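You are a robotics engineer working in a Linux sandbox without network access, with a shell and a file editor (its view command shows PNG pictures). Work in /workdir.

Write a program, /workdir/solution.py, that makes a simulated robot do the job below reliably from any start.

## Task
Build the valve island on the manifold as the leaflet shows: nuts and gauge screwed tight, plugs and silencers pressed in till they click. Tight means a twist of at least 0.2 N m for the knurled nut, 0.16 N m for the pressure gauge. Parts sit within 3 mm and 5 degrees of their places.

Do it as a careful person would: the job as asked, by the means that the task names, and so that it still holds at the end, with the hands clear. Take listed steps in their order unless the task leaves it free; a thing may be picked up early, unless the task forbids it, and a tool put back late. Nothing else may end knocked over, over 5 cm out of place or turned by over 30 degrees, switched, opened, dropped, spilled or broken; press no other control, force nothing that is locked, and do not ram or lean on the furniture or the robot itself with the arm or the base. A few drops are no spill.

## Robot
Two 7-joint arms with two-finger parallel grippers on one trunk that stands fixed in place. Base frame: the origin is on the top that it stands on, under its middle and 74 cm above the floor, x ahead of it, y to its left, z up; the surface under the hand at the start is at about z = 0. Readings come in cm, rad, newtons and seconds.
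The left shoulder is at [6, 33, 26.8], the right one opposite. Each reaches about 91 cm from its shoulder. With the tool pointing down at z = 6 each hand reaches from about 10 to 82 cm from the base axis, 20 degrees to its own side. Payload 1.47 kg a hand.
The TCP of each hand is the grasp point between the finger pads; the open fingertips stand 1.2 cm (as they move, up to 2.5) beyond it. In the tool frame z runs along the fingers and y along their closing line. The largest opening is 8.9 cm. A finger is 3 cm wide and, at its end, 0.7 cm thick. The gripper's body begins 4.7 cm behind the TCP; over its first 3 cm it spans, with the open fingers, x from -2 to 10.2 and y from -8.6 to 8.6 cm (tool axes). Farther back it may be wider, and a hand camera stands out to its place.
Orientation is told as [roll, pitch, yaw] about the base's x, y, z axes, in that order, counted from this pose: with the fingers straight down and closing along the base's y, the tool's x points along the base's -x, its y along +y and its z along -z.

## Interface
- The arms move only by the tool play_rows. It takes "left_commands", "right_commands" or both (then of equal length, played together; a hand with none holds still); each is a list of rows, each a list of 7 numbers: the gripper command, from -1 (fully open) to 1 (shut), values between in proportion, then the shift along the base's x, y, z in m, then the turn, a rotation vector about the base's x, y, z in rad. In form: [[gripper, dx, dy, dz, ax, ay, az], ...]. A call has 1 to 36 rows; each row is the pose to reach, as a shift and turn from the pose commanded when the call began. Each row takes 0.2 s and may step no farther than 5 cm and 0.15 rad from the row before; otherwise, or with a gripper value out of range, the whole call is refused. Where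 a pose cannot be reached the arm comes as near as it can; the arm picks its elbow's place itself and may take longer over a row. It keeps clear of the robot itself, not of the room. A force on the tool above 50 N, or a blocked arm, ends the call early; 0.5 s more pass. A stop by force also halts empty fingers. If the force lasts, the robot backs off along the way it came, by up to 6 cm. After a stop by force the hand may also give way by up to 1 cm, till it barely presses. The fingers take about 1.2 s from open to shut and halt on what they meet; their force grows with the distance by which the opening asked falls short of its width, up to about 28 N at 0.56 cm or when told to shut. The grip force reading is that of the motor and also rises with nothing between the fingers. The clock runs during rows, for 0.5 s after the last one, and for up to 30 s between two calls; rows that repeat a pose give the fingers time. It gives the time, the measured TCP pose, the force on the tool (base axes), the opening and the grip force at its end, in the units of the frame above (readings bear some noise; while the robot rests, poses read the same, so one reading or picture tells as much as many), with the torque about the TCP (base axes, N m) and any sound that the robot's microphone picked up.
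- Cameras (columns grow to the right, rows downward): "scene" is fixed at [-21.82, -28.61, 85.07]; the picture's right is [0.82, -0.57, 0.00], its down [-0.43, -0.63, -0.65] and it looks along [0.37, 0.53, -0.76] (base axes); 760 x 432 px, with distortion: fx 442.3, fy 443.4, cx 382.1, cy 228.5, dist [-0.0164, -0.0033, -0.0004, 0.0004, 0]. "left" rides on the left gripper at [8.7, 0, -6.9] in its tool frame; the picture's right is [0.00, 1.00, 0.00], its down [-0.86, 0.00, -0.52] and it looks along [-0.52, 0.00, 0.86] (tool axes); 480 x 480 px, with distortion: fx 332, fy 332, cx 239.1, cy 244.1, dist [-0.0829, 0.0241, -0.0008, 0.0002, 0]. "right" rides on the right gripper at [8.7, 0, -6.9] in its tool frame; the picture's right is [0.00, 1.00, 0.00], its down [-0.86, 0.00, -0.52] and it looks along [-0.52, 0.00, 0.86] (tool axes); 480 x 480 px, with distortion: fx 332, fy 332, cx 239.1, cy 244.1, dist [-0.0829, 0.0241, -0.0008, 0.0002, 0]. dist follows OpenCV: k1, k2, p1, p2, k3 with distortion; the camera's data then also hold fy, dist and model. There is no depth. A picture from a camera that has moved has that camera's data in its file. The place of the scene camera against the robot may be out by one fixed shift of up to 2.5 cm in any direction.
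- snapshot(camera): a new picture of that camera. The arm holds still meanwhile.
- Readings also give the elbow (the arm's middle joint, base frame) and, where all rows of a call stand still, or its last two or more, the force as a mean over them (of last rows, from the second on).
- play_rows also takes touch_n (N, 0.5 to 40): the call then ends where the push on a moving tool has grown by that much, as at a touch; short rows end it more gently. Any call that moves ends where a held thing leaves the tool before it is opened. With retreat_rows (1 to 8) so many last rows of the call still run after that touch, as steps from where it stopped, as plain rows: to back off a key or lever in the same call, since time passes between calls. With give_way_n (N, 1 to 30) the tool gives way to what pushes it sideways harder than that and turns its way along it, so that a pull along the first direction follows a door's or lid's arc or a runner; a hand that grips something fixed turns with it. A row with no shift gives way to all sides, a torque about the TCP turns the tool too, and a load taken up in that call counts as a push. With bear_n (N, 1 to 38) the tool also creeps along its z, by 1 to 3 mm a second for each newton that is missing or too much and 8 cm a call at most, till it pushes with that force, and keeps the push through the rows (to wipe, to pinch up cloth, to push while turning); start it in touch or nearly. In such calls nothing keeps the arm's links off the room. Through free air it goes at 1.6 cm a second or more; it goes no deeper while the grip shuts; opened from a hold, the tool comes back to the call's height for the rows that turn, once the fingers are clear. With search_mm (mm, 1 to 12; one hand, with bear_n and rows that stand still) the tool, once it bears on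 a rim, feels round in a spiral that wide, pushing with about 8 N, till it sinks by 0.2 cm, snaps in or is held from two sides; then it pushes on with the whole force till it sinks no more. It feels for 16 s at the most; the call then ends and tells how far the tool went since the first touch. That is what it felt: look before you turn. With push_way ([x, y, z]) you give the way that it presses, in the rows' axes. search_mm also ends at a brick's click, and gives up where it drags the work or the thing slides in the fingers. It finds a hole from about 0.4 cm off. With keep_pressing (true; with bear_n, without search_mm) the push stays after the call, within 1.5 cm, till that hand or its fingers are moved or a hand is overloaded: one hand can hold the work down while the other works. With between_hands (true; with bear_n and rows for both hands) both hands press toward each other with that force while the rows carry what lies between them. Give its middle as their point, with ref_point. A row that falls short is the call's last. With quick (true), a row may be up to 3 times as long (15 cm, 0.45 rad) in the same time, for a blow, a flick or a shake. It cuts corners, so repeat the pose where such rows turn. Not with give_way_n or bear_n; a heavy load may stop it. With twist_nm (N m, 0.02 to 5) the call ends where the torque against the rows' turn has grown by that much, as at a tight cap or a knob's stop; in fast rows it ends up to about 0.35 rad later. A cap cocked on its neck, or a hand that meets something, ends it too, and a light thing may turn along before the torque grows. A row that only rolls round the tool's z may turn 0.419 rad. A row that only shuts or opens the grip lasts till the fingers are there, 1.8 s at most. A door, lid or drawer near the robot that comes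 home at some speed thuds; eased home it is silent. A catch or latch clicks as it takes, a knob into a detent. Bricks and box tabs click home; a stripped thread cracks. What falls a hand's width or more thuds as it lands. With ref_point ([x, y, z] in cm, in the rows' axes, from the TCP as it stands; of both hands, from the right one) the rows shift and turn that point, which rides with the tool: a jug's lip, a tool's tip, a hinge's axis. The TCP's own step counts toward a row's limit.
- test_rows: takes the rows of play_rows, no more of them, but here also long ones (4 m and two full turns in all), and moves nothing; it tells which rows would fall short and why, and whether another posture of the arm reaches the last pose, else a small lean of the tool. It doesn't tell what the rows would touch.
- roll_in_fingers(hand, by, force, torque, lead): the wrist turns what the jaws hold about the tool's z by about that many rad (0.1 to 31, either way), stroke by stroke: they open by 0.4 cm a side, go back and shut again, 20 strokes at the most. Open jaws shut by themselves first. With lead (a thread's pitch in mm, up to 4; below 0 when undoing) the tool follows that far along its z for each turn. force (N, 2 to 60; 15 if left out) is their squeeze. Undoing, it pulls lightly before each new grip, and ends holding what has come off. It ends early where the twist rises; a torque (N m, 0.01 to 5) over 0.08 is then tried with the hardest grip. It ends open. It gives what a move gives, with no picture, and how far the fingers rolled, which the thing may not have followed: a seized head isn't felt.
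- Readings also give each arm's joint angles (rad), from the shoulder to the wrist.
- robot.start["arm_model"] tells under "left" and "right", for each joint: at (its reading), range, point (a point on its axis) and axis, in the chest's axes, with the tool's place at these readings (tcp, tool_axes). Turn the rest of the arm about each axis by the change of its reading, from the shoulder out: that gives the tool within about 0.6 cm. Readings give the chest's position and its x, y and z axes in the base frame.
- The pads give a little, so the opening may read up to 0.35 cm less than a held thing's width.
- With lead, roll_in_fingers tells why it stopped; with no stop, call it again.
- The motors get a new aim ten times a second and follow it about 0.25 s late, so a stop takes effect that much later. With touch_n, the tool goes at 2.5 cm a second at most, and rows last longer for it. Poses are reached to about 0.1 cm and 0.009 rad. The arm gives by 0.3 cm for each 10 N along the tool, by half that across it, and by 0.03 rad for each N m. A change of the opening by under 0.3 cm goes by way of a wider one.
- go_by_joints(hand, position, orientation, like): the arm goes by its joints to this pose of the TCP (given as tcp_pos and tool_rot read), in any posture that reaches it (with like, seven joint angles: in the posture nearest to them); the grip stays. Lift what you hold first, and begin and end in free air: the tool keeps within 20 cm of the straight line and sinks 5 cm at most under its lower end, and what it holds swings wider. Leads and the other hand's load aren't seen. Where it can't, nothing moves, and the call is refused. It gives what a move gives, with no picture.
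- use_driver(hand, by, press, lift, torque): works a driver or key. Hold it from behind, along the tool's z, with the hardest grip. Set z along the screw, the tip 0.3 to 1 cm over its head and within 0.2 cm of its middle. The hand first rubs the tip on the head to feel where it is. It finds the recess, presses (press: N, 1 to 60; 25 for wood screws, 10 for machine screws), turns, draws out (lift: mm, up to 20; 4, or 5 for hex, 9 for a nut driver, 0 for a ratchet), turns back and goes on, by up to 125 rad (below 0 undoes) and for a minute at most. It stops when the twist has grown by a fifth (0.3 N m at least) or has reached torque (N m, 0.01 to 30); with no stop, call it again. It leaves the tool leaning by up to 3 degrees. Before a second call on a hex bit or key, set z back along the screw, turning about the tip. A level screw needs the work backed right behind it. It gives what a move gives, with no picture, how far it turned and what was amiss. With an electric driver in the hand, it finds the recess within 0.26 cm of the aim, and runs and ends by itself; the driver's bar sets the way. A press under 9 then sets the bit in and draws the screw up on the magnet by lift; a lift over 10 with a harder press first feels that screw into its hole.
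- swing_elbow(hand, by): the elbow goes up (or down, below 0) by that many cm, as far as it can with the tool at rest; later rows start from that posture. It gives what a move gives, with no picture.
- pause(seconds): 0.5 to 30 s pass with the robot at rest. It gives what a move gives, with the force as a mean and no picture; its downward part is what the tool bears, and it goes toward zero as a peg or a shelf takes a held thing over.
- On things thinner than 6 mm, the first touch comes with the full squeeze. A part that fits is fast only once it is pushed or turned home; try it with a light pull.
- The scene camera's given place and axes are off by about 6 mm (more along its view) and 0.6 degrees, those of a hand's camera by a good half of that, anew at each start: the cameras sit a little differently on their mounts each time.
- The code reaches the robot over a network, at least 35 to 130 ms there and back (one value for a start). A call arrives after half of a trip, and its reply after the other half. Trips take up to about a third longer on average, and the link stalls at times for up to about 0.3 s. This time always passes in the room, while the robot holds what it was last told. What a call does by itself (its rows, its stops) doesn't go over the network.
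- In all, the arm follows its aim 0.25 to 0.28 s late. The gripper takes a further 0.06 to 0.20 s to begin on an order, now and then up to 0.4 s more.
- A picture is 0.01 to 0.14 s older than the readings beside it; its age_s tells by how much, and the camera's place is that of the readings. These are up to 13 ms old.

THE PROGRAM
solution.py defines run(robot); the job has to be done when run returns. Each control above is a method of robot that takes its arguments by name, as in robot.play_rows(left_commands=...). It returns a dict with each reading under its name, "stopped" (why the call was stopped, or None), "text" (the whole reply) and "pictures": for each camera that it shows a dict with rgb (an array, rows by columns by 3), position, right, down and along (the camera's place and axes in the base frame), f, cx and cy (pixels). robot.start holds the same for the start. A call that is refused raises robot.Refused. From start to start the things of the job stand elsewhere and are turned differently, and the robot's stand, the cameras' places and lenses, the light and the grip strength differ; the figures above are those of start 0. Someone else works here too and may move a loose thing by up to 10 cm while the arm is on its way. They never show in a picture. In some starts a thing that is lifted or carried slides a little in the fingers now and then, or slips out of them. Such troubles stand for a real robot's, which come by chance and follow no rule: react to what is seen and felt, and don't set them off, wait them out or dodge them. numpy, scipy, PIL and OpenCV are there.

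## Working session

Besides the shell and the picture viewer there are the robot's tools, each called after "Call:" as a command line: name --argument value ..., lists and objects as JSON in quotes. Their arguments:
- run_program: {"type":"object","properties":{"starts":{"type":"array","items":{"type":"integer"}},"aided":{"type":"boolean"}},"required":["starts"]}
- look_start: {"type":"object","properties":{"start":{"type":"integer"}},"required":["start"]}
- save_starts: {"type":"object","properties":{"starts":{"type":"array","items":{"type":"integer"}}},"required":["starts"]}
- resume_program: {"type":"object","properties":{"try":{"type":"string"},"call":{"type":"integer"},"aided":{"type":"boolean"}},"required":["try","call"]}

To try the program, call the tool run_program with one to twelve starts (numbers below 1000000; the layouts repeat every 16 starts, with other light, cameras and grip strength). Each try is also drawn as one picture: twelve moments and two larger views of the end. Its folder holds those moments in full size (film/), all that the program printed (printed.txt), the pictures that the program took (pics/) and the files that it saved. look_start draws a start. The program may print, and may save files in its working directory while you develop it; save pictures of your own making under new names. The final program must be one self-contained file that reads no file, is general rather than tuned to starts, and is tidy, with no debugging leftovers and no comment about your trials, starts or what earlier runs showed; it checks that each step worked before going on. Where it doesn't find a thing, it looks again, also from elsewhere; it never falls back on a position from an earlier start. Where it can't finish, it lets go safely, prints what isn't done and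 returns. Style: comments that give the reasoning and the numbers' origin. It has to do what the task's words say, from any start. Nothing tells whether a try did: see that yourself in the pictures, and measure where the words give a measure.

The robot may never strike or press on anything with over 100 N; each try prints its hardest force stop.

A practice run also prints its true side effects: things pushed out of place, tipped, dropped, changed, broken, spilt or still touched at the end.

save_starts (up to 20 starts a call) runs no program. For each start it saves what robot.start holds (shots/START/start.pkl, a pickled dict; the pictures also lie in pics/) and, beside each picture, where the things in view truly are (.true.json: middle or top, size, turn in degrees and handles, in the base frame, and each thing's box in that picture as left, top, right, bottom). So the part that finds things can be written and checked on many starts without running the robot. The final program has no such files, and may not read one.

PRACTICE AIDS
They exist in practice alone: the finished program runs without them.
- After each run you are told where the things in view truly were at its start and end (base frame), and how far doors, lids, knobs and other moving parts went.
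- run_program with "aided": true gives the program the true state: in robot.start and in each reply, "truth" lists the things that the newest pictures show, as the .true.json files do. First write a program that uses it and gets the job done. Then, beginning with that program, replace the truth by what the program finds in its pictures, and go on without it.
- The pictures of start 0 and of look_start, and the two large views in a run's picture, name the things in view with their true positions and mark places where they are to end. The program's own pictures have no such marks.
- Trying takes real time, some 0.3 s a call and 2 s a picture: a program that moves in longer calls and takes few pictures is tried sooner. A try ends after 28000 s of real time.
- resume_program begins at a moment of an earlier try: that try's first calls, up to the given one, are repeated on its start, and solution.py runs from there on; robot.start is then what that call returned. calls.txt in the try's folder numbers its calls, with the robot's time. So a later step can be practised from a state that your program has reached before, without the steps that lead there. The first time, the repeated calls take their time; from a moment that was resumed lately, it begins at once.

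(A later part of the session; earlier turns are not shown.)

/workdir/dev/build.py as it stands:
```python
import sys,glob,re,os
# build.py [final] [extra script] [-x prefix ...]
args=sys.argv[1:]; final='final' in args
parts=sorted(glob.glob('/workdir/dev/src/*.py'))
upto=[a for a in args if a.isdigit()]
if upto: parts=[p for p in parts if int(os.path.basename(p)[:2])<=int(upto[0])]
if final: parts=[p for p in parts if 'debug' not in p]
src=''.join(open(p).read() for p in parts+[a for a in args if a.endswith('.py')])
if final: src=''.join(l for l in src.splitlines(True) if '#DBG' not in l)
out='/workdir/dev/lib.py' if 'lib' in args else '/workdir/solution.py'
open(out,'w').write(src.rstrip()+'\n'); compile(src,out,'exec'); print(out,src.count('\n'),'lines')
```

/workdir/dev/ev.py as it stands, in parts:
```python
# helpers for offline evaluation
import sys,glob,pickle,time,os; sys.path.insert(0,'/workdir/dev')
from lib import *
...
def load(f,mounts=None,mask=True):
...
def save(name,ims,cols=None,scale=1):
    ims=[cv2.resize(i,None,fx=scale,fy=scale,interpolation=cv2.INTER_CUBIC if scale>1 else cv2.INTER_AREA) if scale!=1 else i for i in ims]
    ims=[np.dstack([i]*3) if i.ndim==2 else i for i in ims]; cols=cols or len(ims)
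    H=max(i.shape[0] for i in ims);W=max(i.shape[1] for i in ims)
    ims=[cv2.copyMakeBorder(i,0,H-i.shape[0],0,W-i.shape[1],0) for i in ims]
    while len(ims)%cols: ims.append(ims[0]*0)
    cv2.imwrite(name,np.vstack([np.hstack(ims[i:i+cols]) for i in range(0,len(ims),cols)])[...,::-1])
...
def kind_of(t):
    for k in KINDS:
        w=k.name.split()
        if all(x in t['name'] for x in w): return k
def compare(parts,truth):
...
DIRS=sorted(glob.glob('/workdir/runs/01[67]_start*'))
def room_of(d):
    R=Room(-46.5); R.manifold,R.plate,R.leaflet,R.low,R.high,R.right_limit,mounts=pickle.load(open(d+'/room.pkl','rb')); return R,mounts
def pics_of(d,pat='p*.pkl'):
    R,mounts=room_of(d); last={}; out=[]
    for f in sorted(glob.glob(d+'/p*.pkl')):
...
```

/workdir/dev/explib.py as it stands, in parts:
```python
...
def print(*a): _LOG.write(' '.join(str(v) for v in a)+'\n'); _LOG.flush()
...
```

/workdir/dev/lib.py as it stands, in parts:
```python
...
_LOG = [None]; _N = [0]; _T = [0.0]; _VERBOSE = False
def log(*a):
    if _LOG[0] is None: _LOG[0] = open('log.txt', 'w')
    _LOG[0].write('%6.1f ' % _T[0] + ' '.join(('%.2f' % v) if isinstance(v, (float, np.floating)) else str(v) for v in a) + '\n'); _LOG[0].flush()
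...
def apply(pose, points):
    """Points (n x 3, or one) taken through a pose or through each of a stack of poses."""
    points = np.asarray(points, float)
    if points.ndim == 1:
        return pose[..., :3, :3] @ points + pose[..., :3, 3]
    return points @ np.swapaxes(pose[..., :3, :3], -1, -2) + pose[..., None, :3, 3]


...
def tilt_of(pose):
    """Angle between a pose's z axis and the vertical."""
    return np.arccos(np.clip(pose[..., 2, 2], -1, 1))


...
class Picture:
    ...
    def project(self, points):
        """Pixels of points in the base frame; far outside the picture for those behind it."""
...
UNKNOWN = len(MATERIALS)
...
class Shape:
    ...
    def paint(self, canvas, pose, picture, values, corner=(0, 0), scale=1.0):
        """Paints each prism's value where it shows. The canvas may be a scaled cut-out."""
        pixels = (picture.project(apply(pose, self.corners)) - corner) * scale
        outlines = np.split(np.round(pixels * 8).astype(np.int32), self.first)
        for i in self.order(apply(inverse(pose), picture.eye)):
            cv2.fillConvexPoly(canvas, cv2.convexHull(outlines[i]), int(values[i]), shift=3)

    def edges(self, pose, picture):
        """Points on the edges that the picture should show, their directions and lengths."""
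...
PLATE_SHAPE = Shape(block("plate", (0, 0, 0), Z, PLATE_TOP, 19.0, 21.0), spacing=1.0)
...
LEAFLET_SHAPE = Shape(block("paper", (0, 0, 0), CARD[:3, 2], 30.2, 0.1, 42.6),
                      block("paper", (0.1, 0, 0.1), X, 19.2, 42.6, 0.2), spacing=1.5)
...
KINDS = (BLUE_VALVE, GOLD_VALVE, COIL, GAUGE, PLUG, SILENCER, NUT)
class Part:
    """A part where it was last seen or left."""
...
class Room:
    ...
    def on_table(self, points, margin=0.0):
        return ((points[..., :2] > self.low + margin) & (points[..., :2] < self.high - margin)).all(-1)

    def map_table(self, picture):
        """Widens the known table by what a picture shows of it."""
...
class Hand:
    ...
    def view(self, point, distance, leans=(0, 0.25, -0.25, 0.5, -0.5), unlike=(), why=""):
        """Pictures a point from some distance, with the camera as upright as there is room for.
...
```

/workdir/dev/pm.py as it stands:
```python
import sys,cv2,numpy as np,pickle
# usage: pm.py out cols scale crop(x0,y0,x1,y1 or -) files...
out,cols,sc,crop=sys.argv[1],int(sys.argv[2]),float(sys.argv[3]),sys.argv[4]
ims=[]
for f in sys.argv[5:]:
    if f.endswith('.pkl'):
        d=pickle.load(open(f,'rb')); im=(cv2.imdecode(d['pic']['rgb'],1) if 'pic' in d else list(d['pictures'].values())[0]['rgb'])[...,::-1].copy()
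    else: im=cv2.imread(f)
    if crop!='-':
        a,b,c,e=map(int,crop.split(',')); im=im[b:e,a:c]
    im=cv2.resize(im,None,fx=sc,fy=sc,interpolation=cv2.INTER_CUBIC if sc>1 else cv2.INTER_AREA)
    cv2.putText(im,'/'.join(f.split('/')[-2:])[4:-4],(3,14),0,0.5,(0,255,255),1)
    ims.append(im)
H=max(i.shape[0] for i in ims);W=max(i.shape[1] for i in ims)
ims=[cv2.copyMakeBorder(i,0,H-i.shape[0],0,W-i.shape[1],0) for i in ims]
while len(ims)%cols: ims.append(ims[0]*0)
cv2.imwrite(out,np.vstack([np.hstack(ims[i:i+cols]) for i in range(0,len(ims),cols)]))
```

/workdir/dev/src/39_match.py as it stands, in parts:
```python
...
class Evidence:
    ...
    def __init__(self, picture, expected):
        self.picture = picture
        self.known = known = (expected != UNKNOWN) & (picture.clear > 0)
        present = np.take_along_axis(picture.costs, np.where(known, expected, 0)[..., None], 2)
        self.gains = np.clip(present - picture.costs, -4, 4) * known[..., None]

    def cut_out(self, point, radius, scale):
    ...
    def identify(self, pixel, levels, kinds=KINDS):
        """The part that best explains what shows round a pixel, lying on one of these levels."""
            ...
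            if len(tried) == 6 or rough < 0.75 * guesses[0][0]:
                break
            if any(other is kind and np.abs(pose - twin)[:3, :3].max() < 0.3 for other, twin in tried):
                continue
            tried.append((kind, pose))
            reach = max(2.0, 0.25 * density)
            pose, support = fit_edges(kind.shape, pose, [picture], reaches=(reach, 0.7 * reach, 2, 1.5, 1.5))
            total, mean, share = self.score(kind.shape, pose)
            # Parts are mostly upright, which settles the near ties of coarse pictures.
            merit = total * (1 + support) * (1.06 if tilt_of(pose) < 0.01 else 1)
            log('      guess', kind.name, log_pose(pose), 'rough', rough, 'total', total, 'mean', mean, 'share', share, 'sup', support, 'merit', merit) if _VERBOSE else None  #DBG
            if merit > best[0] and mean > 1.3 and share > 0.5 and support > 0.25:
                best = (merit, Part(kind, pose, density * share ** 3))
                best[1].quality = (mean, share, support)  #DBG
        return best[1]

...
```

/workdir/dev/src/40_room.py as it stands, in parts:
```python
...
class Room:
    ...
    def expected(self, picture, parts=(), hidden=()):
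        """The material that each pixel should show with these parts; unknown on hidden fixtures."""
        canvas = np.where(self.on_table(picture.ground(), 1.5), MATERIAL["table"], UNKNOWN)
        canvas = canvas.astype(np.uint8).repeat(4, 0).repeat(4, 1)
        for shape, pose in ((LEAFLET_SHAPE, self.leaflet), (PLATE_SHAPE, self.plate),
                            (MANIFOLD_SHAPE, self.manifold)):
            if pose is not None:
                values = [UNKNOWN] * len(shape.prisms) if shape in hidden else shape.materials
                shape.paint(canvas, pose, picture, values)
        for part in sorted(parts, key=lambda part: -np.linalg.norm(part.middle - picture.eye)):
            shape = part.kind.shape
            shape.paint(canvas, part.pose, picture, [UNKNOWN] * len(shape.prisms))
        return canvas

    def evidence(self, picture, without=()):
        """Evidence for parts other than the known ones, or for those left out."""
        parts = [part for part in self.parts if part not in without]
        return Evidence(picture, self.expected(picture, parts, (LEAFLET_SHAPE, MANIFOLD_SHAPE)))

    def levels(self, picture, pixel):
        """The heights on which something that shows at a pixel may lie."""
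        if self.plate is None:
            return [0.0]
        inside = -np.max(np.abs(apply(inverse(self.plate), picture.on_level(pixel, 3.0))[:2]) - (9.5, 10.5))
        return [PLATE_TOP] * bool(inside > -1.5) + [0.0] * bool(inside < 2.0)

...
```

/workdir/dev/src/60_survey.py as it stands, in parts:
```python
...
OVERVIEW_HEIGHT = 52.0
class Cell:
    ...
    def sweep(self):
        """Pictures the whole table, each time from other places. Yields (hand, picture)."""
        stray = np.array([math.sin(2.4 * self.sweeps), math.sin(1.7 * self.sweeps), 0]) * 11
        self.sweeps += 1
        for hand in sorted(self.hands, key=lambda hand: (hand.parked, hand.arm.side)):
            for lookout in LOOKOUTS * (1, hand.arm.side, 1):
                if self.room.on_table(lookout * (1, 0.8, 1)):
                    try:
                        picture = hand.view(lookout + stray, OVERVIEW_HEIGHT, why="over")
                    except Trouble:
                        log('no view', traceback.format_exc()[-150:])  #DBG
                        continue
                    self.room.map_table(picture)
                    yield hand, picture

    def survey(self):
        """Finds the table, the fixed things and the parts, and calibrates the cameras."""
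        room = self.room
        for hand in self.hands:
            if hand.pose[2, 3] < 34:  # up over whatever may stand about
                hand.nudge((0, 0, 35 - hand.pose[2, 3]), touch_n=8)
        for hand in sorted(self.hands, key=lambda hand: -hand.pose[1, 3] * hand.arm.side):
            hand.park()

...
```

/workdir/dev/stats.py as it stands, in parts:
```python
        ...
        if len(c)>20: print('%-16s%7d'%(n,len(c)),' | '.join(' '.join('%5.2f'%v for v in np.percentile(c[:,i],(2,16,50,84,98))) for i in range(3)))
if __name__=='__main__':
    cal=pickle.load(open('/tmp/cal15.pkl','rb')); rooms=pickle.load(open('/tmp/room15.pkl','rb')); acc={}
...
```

View /tmp/b.png

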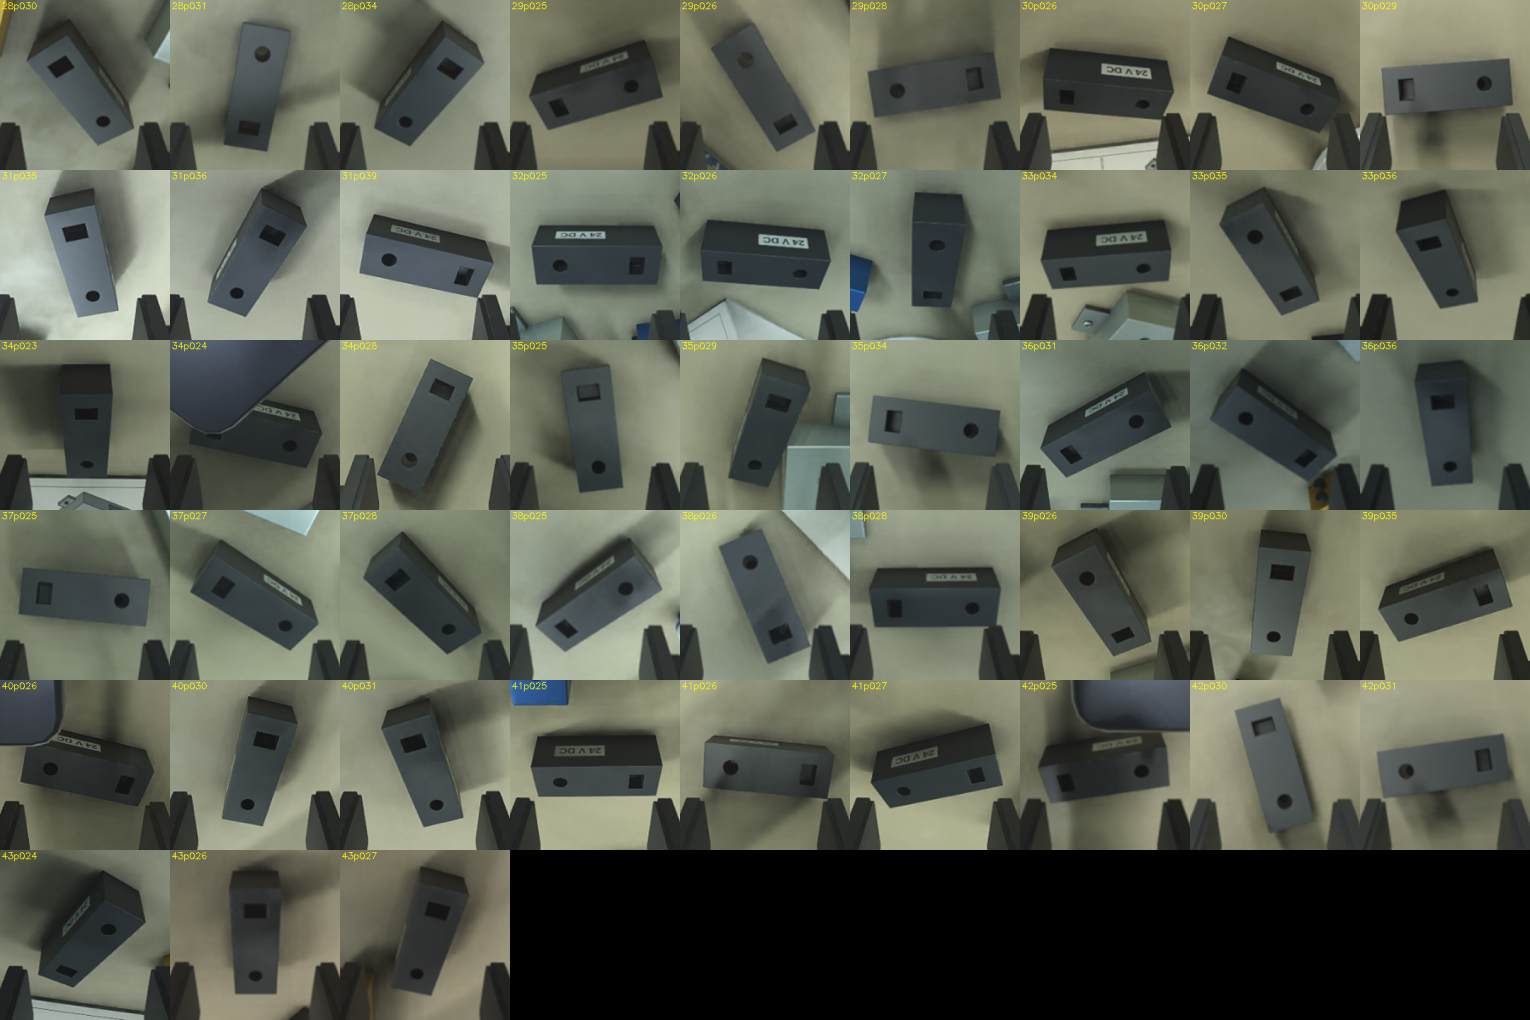

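View /tmp/a.png

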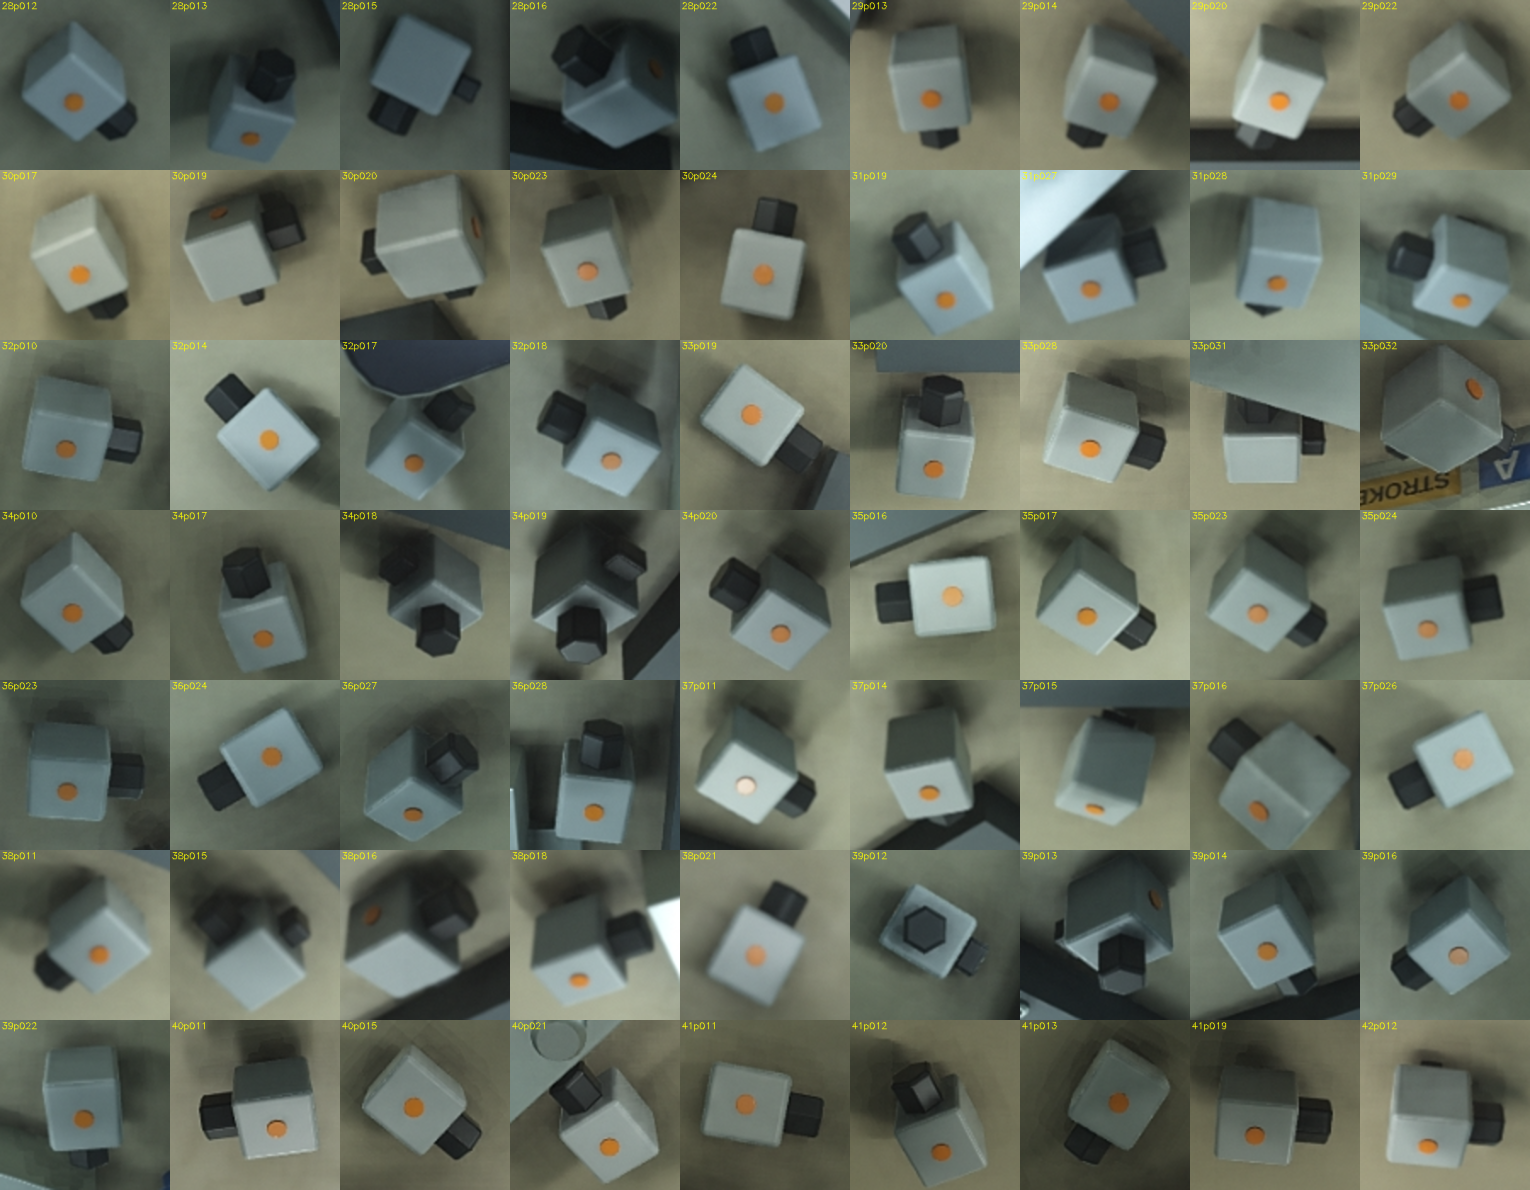

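```bash
cd /workdir && python - <<'EOF'
import re
p='dev/src/39_match.py'; s=open(p).read()
s=s.replace('''        self.gains = np.clip(present - picture.costs, -4, 4) * known[..., None]
''','''        # No pixel counts for more than 4 either way: glare and shade spoil some of them.
        present = np.minimum(present, picture.costs.min(-1, keepdims=True) + 4)
        self.gains = np.maximum(present - picture.costs, -4) * known[..., None]
''')
s=s.replace('''            # Parts are mostly upright, which settles the near ties of coarse pictures.
            merit = total * (1 + support) * (1.06 if tilt_of(pose) < 0.01 else 1)
''','''            # Holes and labels, which tell one end from the other, count by their edges. Parts
            # are mostly upright, which settles the near ties of coarse pictures.
            merit = total + 2 * kind.shape.edges(pose, picture)[2].sum() * (support - 0.3)
            merit *= 1 + (tilt_of(pose) < 0.01) / density
''')
open(p,'w').write(s)
p='dev/src/40_room.py'; s=open(p).read()
s=s.replace('''                values = [UNKNOWN] * len(shape.prisms) if shape in hidden else shape.materials
                shape.paint(canvas, pose, picture, values)
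''','''                values = [UNKNOWN] * len(shape.prisms) if shape in hidden else shape.materials
                shape.paint(canvas, pose, picture, values)
''')
open(p,'w').write(s)
EOF
python dev/build.py lib; cat > /tmp/u2.py <<'EOF'
# identify on close-ups, at the picture's aim
import sys; sys.path.insert(0,'/workdir/dev')
from ev import *
from multiprocessing import Pool
def work(d):
    cv2.setNumThreads(1)
    R,Ps=pics_of(d,'p*_valve*,p*_coil*,p*_plug*,p*_nut*,p*_sil*,p*_gauge*,p*_other*'); out=[]
    for P in Ps:
        ev=R.evidence(P); px=P.centre; t=time.time()
        f=ev.identify(px,R.levels(P,px)); t=time.time()-t
        aim=apply(P.pose,(0,0,16 if P.f.endswith('2.pkl') else 18))
        tr=[t for t in P.truth if kind_of(t) and np.linalg.norm(t['centre']-aim)<2.5]
        out.append((P.f,None if f is None else (KINDS.index(f.kind),f.pose,f.quality),tr[0] if tr else None,t))
    return out
if __name__=='__main__':
    res=sum(Pool(2).map(work,DIRS),[]); pickle.dump(res,open('/tmp/u2.pkl','wb'))
    Q={}
    for f,g,t,dt in res:
        nm=f[24:26]+os.path.basename(f)[:-4]
        if g: Q.setdefault(KINDS[g[0]].name,[]).append(g[2])
        if t is None: continue
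        if g is None: print(nm,'NONE',t['name'],t['tilt']); continue
        p=Part(KINDS[g[0]],g[1]); c=compare([p],[t])
        if c: print(nm,c[0],np.array(g[2]))
    for k,v in Q.items(): v=np.array(v); print(k,len(v),'mean',np.percentile(v[:,0],[0,10,50]),'share',v[:,1].min().round(2),'sup',np.percentile(v[:,2],[0,10,50]))
    print('time',np.mean([r[3] for r in res]))
EOF
export OMP_NUM_THREADS=1 OPENBLAS_NUM_THREADS=1; time python /tmp/u2.py
```

```text
/workdir/dev/lib.py 1505 lines
8/p016_plug2 NONE grey plug 90
8/p020_other2 BAD silencer as nut e[ 0.04  1.73 -1.02] dyaw 151 tilt 90/0 [1.66 0.95 0.77]
8/p021_nut BAD nut as plug e[ 0.01 -0.33  0.45] dyaw 119 tilt 36/0 [1.35 1.   0.26]
8/p022_plug NONE grey plug 0
8/p026_valve NONE blue lift valve 0
8/p030_coil NONE black coil 0
8/p033_valve NONE blue lift valve 0
8/p034_coil BAD coil as plug e[-1.46  0.25  0.35] dyaw 180 tilt 90/0 [3.21 0.78 0.28]
8/p035_coil BAD coil as coil e[ 0.06 -0.02 -0.  ] dyaw 0 tilt 180/0 [3.57 0.55 0.99]
9/p015_nut NONE knurled nut 0
9/p016_nut NONE knurled nut 0
9/p019_nut NONE knurled nut 0
9/p020_plug NONE grey plug 0
9/p021_nut NONE knurled nut 0
9/p026_coil NONE black coil 0
9/p028_coil NONE black coil 0
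9/p030_coil NONE black coil 0
0/p012_nut NONE knurled nut 0
0/p016_nut NONE knurled nut 0
0/p029_coil NONE black coil 0
0/p030_valve NONE gold stroke valve 0
1/p020_nut NONE knurled nut 0
1/p022_nut NONE knurled nut 0
1/p024_nut NONE knurled nut 0
1/p029_plug NONE grey plug 0
1/p032_valve NONE blue lift valve 0
1/p035_coil MISS coil [16.4, 3.2, 1.4] [3.4  0.69 0.33]
2/p011_nut NONE knurled nut 0
2/p012_nut NONE knurled nut 0
2/p013_silencer NONE white silencer 0
2/p015_nut NONE knurled nut 0
2/p018_plug NONE grey plug 0
2/p021_valve NONE gold stroke valve 0
2/p023_other2 NONE white silencer 0
2/p025_coil NONE black coil 0
2/p026_coil NONE black coil 0
2/p027_coil NONE black coil 0
2/p028_valve NONE blue lift valve 0
2/p029_coil NONE black coil 0
2/p030_valve NONE gold stroke valve 0
3/p019_plug NONE grey plug 0
3/p021_nut NONE knurled nut 0
3/p022_nut NONE knurled nut 0
3/p023_nut NONE knurled nut 0
3/p025_gauge2 NONE pressure gauge 0
3/p028_plug NONE grey plug 0
3/p030_valve NONE blue lift valve 0
3/p033_valve NONE blue lift valve 0
3/p037_coil NONE black coil 0
4/p010_plug NONE grey plug 0
4/p011_nut NONE knurled nut 0
4/p012_gauge NONE pressure gauge 0
4/p013_gauge2 NONE pressure gauge 0
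4/p014_nut NONE knurled nut 0
4/p015_nut NONE knurled nut 0
4/p016_nut NONE knurled nut 0
4/p017_plug NONE grey plug 0
4/p018_plug NONE grey plug 90
4/p019_plug2 NONE grey plug 90
4/p021_silencer NONE white silencer 0
4/p022_valve NONE gold stroke valve 0
4/p024_coil NONE black coil 0
4/p026_valve NONE blue lift valve 0
5/p012_nut NONE knurled nut 0
5/p025_coil BAD coil as coil e[ 0.03 -0.09  0.  ] dyaw -0 tilt 180/0 [3.32 1.   0.72]
5/p028_valve NONE gold stroke valve 0
5/p029_coil NONE black coil 0
5/p034_coil NONE black coil 0
6/p025_nut NONE knurled nut 0
6/p027_plug NONE grey plug 0
6/p036_coil NONE black coil 0
6/p038_coil BAD coil as coil e[ 0.08 -0.04 -0.  ] dyaw 0 tilt 180/0 [3.2  0.62 0.78]
7/p014_plug BAD plug as plug e[-1.25  0.36  0.15] dyaw -90 tilt 90/0 [1.51 1.   0.3 ]
7/p017_nut NONE knurled nut 0
7/p019_nut NONE knurled nut 0
7/p020_nut NONE knurled nut 0
7/p025_coil NONE black coil 0
7/p026_plug NONE grey plug 0
7/p027_coil NONE black coil 0
7/p029_valve NONE gold stroke valve 0
7/p036_coil BAD coil as coil e[0.05 0.05 0.  ] dyaw -0 tilt 180/0 [2.01 1.   0.91]
8/p011_plug NONE grey plug 0
8/p016_plug2 NONE grey plug 90
8/p018_plug NONE grey plug 0
8/p021_plug NONE grey plug 0
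8/p027_valve NONE blue lift valve 0
8/p030_valve NONE gold stroke valve 0
9/p012_plug NONE grey plug 90
9/p013_plug2 NONE grey plug 90
9/p014_plug NONE grey plug 0
9/p019_silencer NONE white silencer 0
9/p029_valve NONE gold stroke valve 0
0/p011_plug NONE grey plug 0
0/p012_nut NONE knurled nut 0
0/p013_nut NONE knurled nut 0
0/p014_nut NONE knurled nut 0
0/p015_plug NONE grey plug 0
0/p016_nut BAD nut as coil e[ 0.21  1.14 -1.4 ] dyaw 4 tilt 90/0 [1.4  0.68 0.26]
0/p021_plug NONE grey plug 0
0/p032_coil BAD coil as coil e[ 0.07 -0.07 -0.  ] dyaw 0 tilt 180/0 [2.69 1.   0.93]
1/p011_plug NONE grey plug 0
1/p012_plug NONE grey plug 0
1/p013_plug NONE grey plug 0
1/p014_nut NONE knurled nut 0
1/p017_nut NONE knurled nut 0
1/p026_coil BAD coil as coil e[0.08 0.05 0.  ] dyaw -1 tilt 180/0 [2.67 1.   0.95]
2/p013_nut NONE knurled nut 0
2/p014_nut NONE knurled nut 0
2/p030_coil NONE black coil 0
2/p031_coil NONE black coil 0
2/p034_coil NONE black coil 0
3/p011_plug NONE grey plug 0
3/p012_nut NONE knurled nut 0
3/p013_nut NONE knurled nut 0
3/p014_plug NONE grey plug 0
3/p015_plug NONE grey plug 0
3/p016_nut NONE knurled nut 0
3/p017_nut NONE knurled nut 0
3/p023_plug NONE grey plug 0
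3/p025_valve BAD gold valve as gold valve e[ 0.39  0.35 -0.5 ] dyaw -6 tilt 90/0 [3.32 1.   0.31]
plug 45 mean [1.35 2.17 3.04] share 0.5 sup [0.26 0.35 0.6 ]
nut 27 mean [1.34 1.63 2.02] share 0.6 sup [0.34 0.37 0.49]
gauge 15 mean [1.67 2.14 2.81] share 0.5 sup [0.6  0.66 0.76]
silencer 22 mean [1.48 2.04 2.51] share 0.6 sup [0.49 0.5  0.57]
gold valve 29 mean [1.81 2.98 3.62] share 0.96 sup [0.28 0.39 0.68]
coil 44 mean [1.4  2.39 2.95] share 0.55 sup [0.26 0.64 0.82]
blue valve 29 mean [2.26 2.49 3.49] share 0.62 sup [0.28 0.42 0.62]
time 0.1695669710636139
real	0m52.856s
user	1m41.576s
sys	0m1.762s
```

```bash
cd /workdir && cat > /tmp/u3.py <<'EOF'
import sys; sys.path.insert(0,'/workdir/dev')
from ev import *
lib._VERBOSE=True; lib._LOG[0]=sys.stdout
PAL=np.array([(200,190,140),(120,110,80),(255,255,255),(60,80,110),(180,220,220),(100,130,130),(255,200,255),(150,150,150),(0,0,0),(120,0,120),(255,200,0),(0,0,255),(255,100,0),(0,255,0)],np.uint8)
ims=[]
for a in sys.argv[1:]:
    k,n=a.split(':'); d=[d for d in DIRS if d.endswith(k)][0]; R,(P,)=pics_of(d,'p%03d*'%int(n))
    ev=R.evidence(P); print(a); f=ev.identify(P.centre,R.levels(P,P.centre))
    lab=P.costs.argmin(-1); lab[~ev.known]=13
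    ims+=[P.rgb,PAL[lab]]
save('/tmp/a.png',ims,4,0.75)
EOF
rm -f /tmp/a.png; python /tmp/u3.py 32:25 29:15 41:11 32:21 34:12 43:14 | cut -c1-170
```

```text
32:25
   0.0       guess coil [31.22 46.95  2.8 ] yaw 152.0 tilt 180.0 rough 22.38 total 22.70 mean 3.37 share 0.26 sup 0.26 merit 19.47
   0.0       guess coil [31.85 48.15  1.4 ] yaw 152.1 tilt 90.0 rough 21.80 total 22.90 mean 3.30 share 0.27 sup 0.18 merit 12.57
   0.0       guess coil [30.52 45.68  1.4 ] yaw 151.9 tilt 90.0 rough 21.80 total 22.81 mean 3.30 share 0.26 sup 0.17 merit 9.97
   0.0       guess coil [33.26 48.28  3.8 ] yaw 71.8 tilt 90.0 rough 20.98 total 10.74 mean 2.30 share 0.28 sup 0.13 merit -1.72
   0.0       guess coil [35.02 49.18  3.8 ] yaw 161.7 tilt 90.0 rough 20.98 total 10.79 mean 2.32 share 0.28 sup 0.13 merit -1.57
   0.0       guess coil [34.14 50.94  3.8 ] yaw -108.2 tilt 90.0 rough 20.98 total 10.74 mean 2.30 share 0.28 sup 0.16 merit 1.53
29:15
   0.0       guess nut [ 38.32 -10.45   2.  ] yaw 2.4 tilt 0.0 rough 2.39 total 3.26 mean 0.48 share 1.00 sup 0.45 merit 11.10
41:11
32:21
34:12
   0.0       guess coil [ 56.68 -47.83   1.4 ] yaw -1.4 tilt 90.0 rough 17.33 total 15.00 mean 2.02 share 0.31 sup 0.10 merit -3.39
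   0.0       guess coil [ 56.76 -45.11   1.4 ] yaw 1.8 tilt 90.0 rough 17.33 total 14.67 mean 2.11 share 0.30 sup 0.11 merit -4.27
   0.0       guess coil [ 57.47 -47.61   1.4 ] yaw 30.7 tilt 90.0 rough 15.48 total 14.73 mean 2.35 share 0.36 sup 0.11 merit 2.94
   0.0       guess coil [ 56.04 -45.19   1.4 ] yaw 30.8 tilt 90.0 rough 15.48 total 14.69 mean 2.35 share 0.36 sup 0.12 merit 3.67
   0.0       guess coil [ 50.47 -49.34   3.8 ] yaw -1.0 tilt 90.0 rough 15.29 total 10.25 mean 1.93 share 0.22 sup 0.14 merit -4.06
   0.0       guess coil [ 51.84 -50.76   3.8 ] yaw 89.1 tilt 90.0 rough 15.29 total 10.24 mean 1.93 share 0.22 sup 0.12 merit -5.57
43:14
   0.0       guess coil [ 40.25 -48.23   0.  ] yaw -91.2 tilt 0.0 rough 11.95 total 6.37 mean 0.85 share 0.34 sup 0.05 merit -21.82
   0.0       guess coil [ 41.54 -48.43   1.4 ] yaw 90.2 tilt 90.0 rough 11.95 total 4.98 mean 0.63 share 0.36 sup 0.09 merit -15.49
   0.0       guess coil [ 38.74 -48.36   1.4 ] yaw -89.7 tilt 90.0 rough 11.95 total 4.70 mean 0.57 share 0.37 sup 0.08 merit -18.89
   0.0       guess coil [ 38.74 -48.44   1.4 ] yaw 90.2 tilt 90.0 rough 11.95 total 4.90 mean 0.61 share 0.36 sup 0.08 merit -18.21
   0.0       guess coil [ 41.54 -48.34   1.4 ] yaw -89.7 tilt 90.0 rough 11.95 total 4.49 mean 0.55 share 0.37 sup 0.09 merit -16.62
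   0.0       guess coil [ 40.41 -48.13   2.8 ] yaw -93.7 tilt 180.0 rough 11.95 total 8.32 mean 1.32 share 0.29 sup 0.07 merit -13.21
```

View /tmp/a.png

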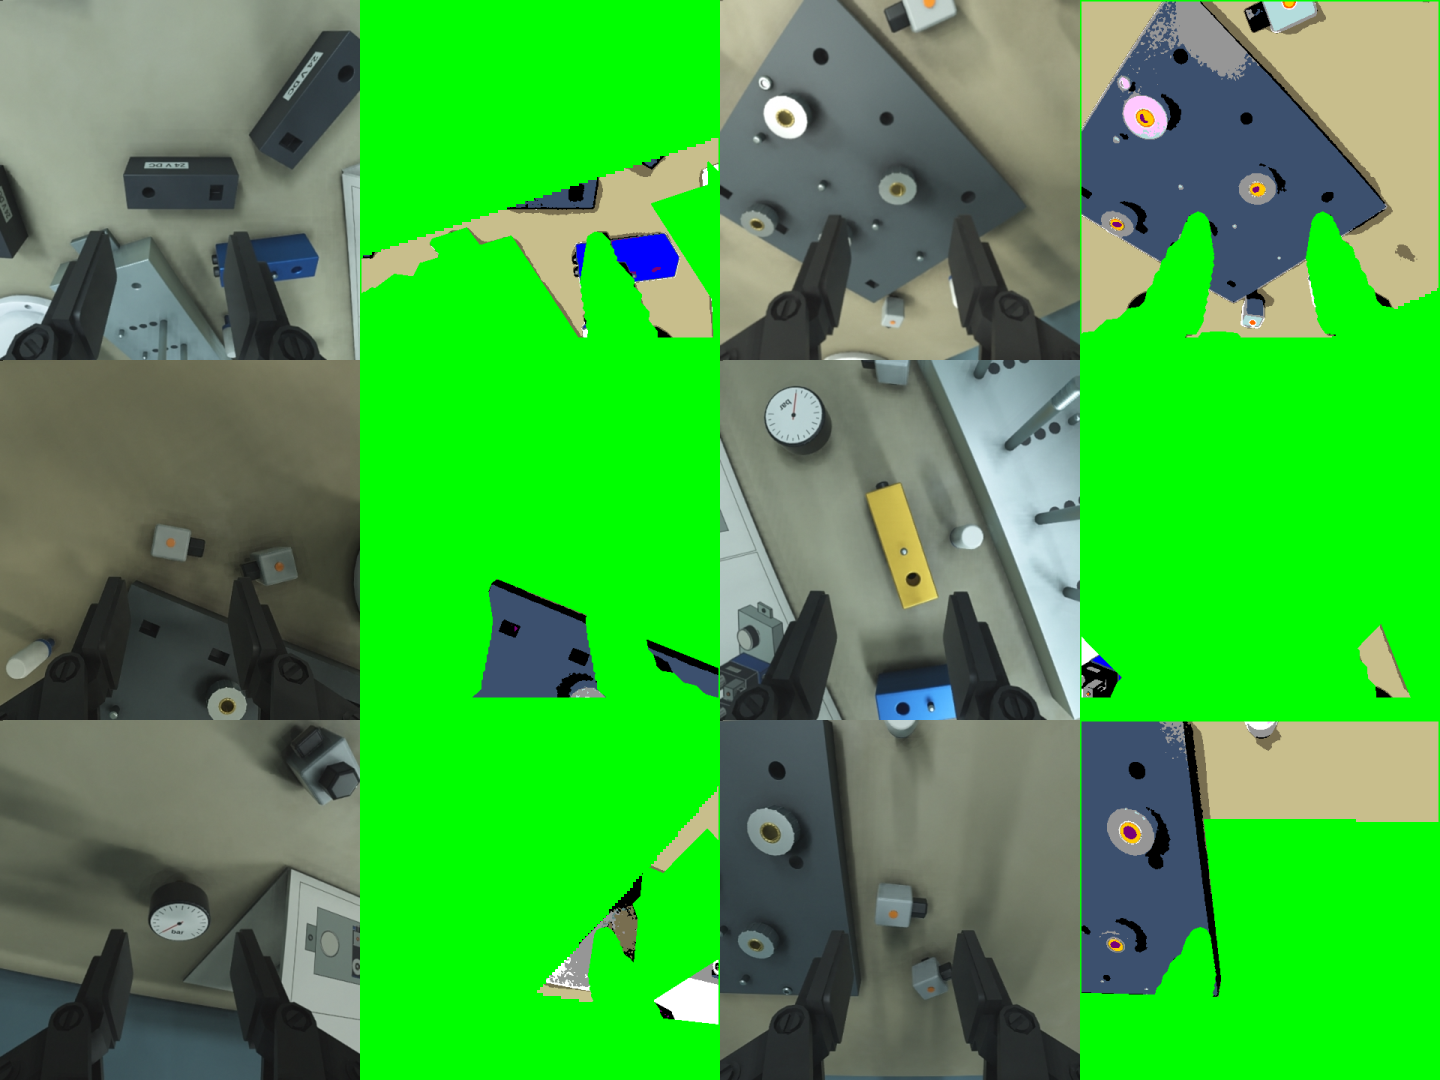

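```bash
cd /workdir && cat > /tmp/u4.py <<'EOF'
import sys; sys.path.insert(0,'/workdir/dev')
from ev import *
ims=[]
for d in DIRS:
    R,m=room_of(d); print(d[-2:],R.low,R.high,R.manifold[:2,3],round(R.right_limit,1),len(glob.glob(d+'/p*over*')), 'plate',None if R.plate is None else R.plate[:2,3]-R.manifold[:2,3], 'leaf',R.leaflet[:2,3]-R.manifold[:2,3])
EOF
python /tmp/u4.py; rm -f /tmp/a.png; python dev/pm.py /tmp/a.png 4 0.75 - runs/016_start32/p*over* runs/016_start33/p00[0-3]*over*
```

```text
28 [ -7. -76.] [73. 54.] [ 26. -11.] -46.5 6 plate [  3.54 -33.51] leaf [23.44  2.04]
29 [ -8. -40.] [79. 89.] [30.99 24.02] -46.5 5 plate [  3.47 -33.49] leaf [24.5  -3.79]
30 [ -8. -40.] [79. 88.] [31.   23.99] -46.5 5 plate [  3.43 -33.48] leaf [23.84  6.52]
31 [ -8. -85.] [73. 44.] [ 26. -21.] -80.7 13 plate [  3.51 -33.51] leaf [36.63 -4.87]
32 [ -8. -40.] [69. 46.] [21. 24.] -46.5 4 plate [  3.6  -33.44] leaf [22.73 -2.63]
33 [ -8. -85.] [73. 44.] [ 26.02 -21.  ] -80.7 13 plate [  3.52 -33.48] leaf [19.56 -3.94]
34 [ -8. -46.] [73. 43.] [ 26. -21.] -80.7 4 plate [32.79  3.8 ] leaf [22.92 -2.66]
35 [ -8. -40.] [79. 88.] [31.   23.99] -46.5 5 plate [  3.33 -33.47] leaf [24.84 -8.56]
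36 [ -8. -85.] [74. 44.] [ 26.   -21.02] -80.7 13 plate [  3.52 -33.47] leaf [24.08 -4.28]
37 [ -8. -40.] [78. 89.] [31. 24.] -46.5 5 plate [  3.51 -33.51] leaf [23.45 -5.78]
38 [ -8.  -46.3] [74. 54.] [ 26.01 -10.99] -59.9 5 plate [  3.49 -33.55] leaf [ 22.17 -10.69]
39 [ -5. -76.] [74. 54.] [ 26.   -10.99] -57.7 6 plate [  3.5  -33.48] leaf [23.84 -9.46]
40 [ -8. -42.] [73. 49.] [ 26.01 -15.99] -80.0 5 plate [30.75  2.67] leaf [ 21.86 -10.28]
41 [ -8.  -45.4] [68. 54.] [ 21.   -10.99] -63.2 5 plate [  3.44 -33.49] leaf [24.73 -5.25]
42 [ -8. -61.] [68. 68.] [20.99  3.98] -46.5 6 plate [  3.47 -33.51] leaf [24.84 -2.29]
43 [ -8.   -46.15] [73. 49.] [ 26. -16.] -61.5 5 plate [  3.48 -33.49] leaf [25.01 -0.97]
```

View /tmp/a.png

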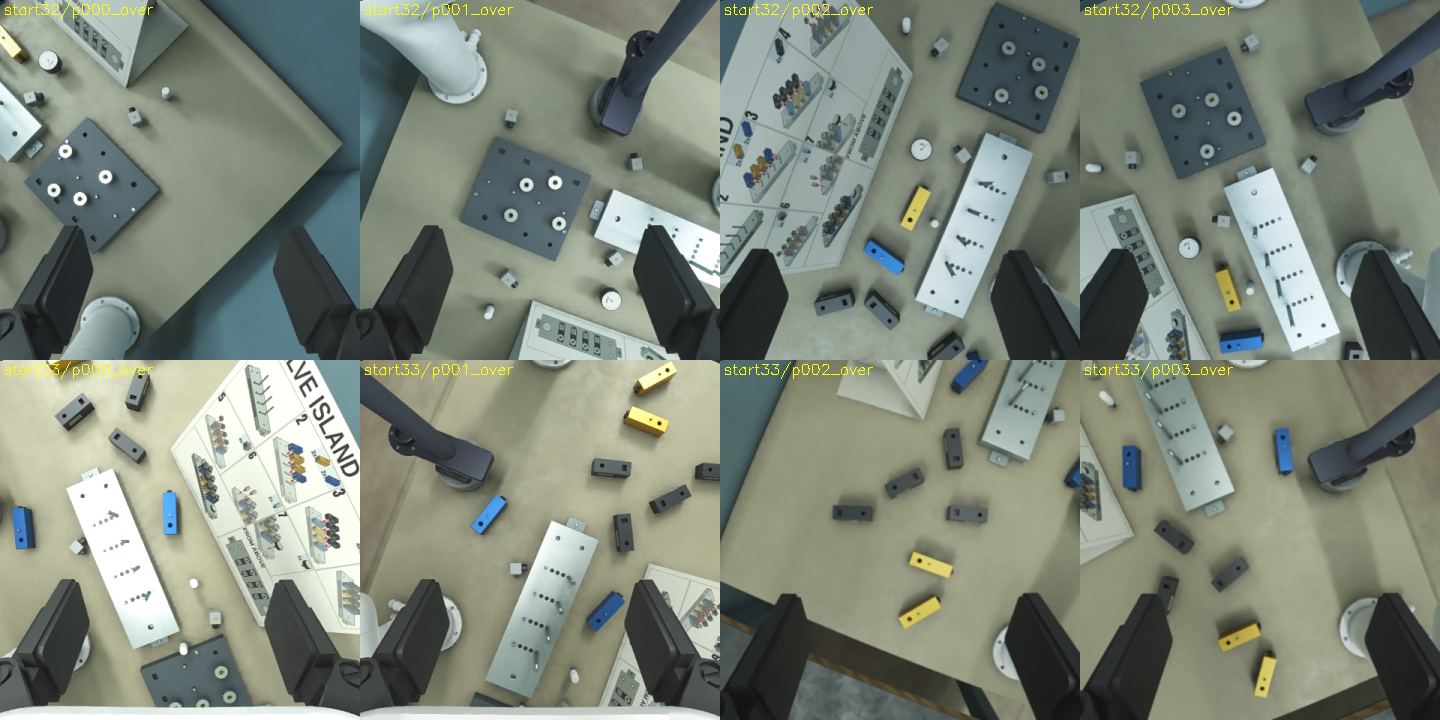

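```bash
cd /workdir && python - <<'EOF'
p='dev/src/60_survey.py'; s=open(p).read()
old=s[s.index("                if self.room.on_table(lookout * (1, 0.8, 1)):"):s.index("    def survey(self):")]
new='''                try:
                    picture = hand.view(lookout + stray, OVERVIEW_HEIGHT, why="over")
                except Trouble:
                    log('no view', traceback.format_exc()[-150:])  #DBG
                    continue
                self.room.map_table(picture)
                yield hand, picture

'''
s=s.replace(old,new); open(p,'w').write(s)
p='dev/ev.py'; s=open(p).read()
s=s.replace("pickle.load(open(d+'/room.pkl','rb')); return R,mounts","""pickle.load(open(d+'/room.pkl','rb'))
    if os.path.exists(d+'/fix.pkl'): R.plate,R.leaflet=pickle.load(open(d+'/fix.pkl','rb'))
    R.low=np.array([-8,R.manifold[1,3]-65]); R.high=R.manifold[:2,3]+(47.5,65); return R,mounts""")
open(p,'w').write(s)
EOF
python dev/build.py lib; cat > /tmp/u5.py <<'EOF'
import sys; sys.path.insert(0,'/workdir/dev')
from ev import *
ims=[]
for k in ('31','34','40','28'):
    d=[d for d in DIRS if d.endswith(k)][0]; R,Ps=pics_of(d,'p*over*')
    for P in Ps[:4]:
        im=P.rgb.copy()
        for sh,po in ((LEAFLET_SHAPE,R.leaflet),(PLATE_SHAPE,R.plate)):
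            pts=sh.edges(po,P)[0]
            for q in P.project(pts): cv2.circle(im,tuple(np.round(q).astype(int)),2,(255,0,255),-1)
        ims.append(im)
save('/tmp/a.png',ims,4,0.7)
EOF
rm -f /tmp/a.png; python /tmp/u5.py
```

```text
/workdir/dev/lib.py 1504 lines
```

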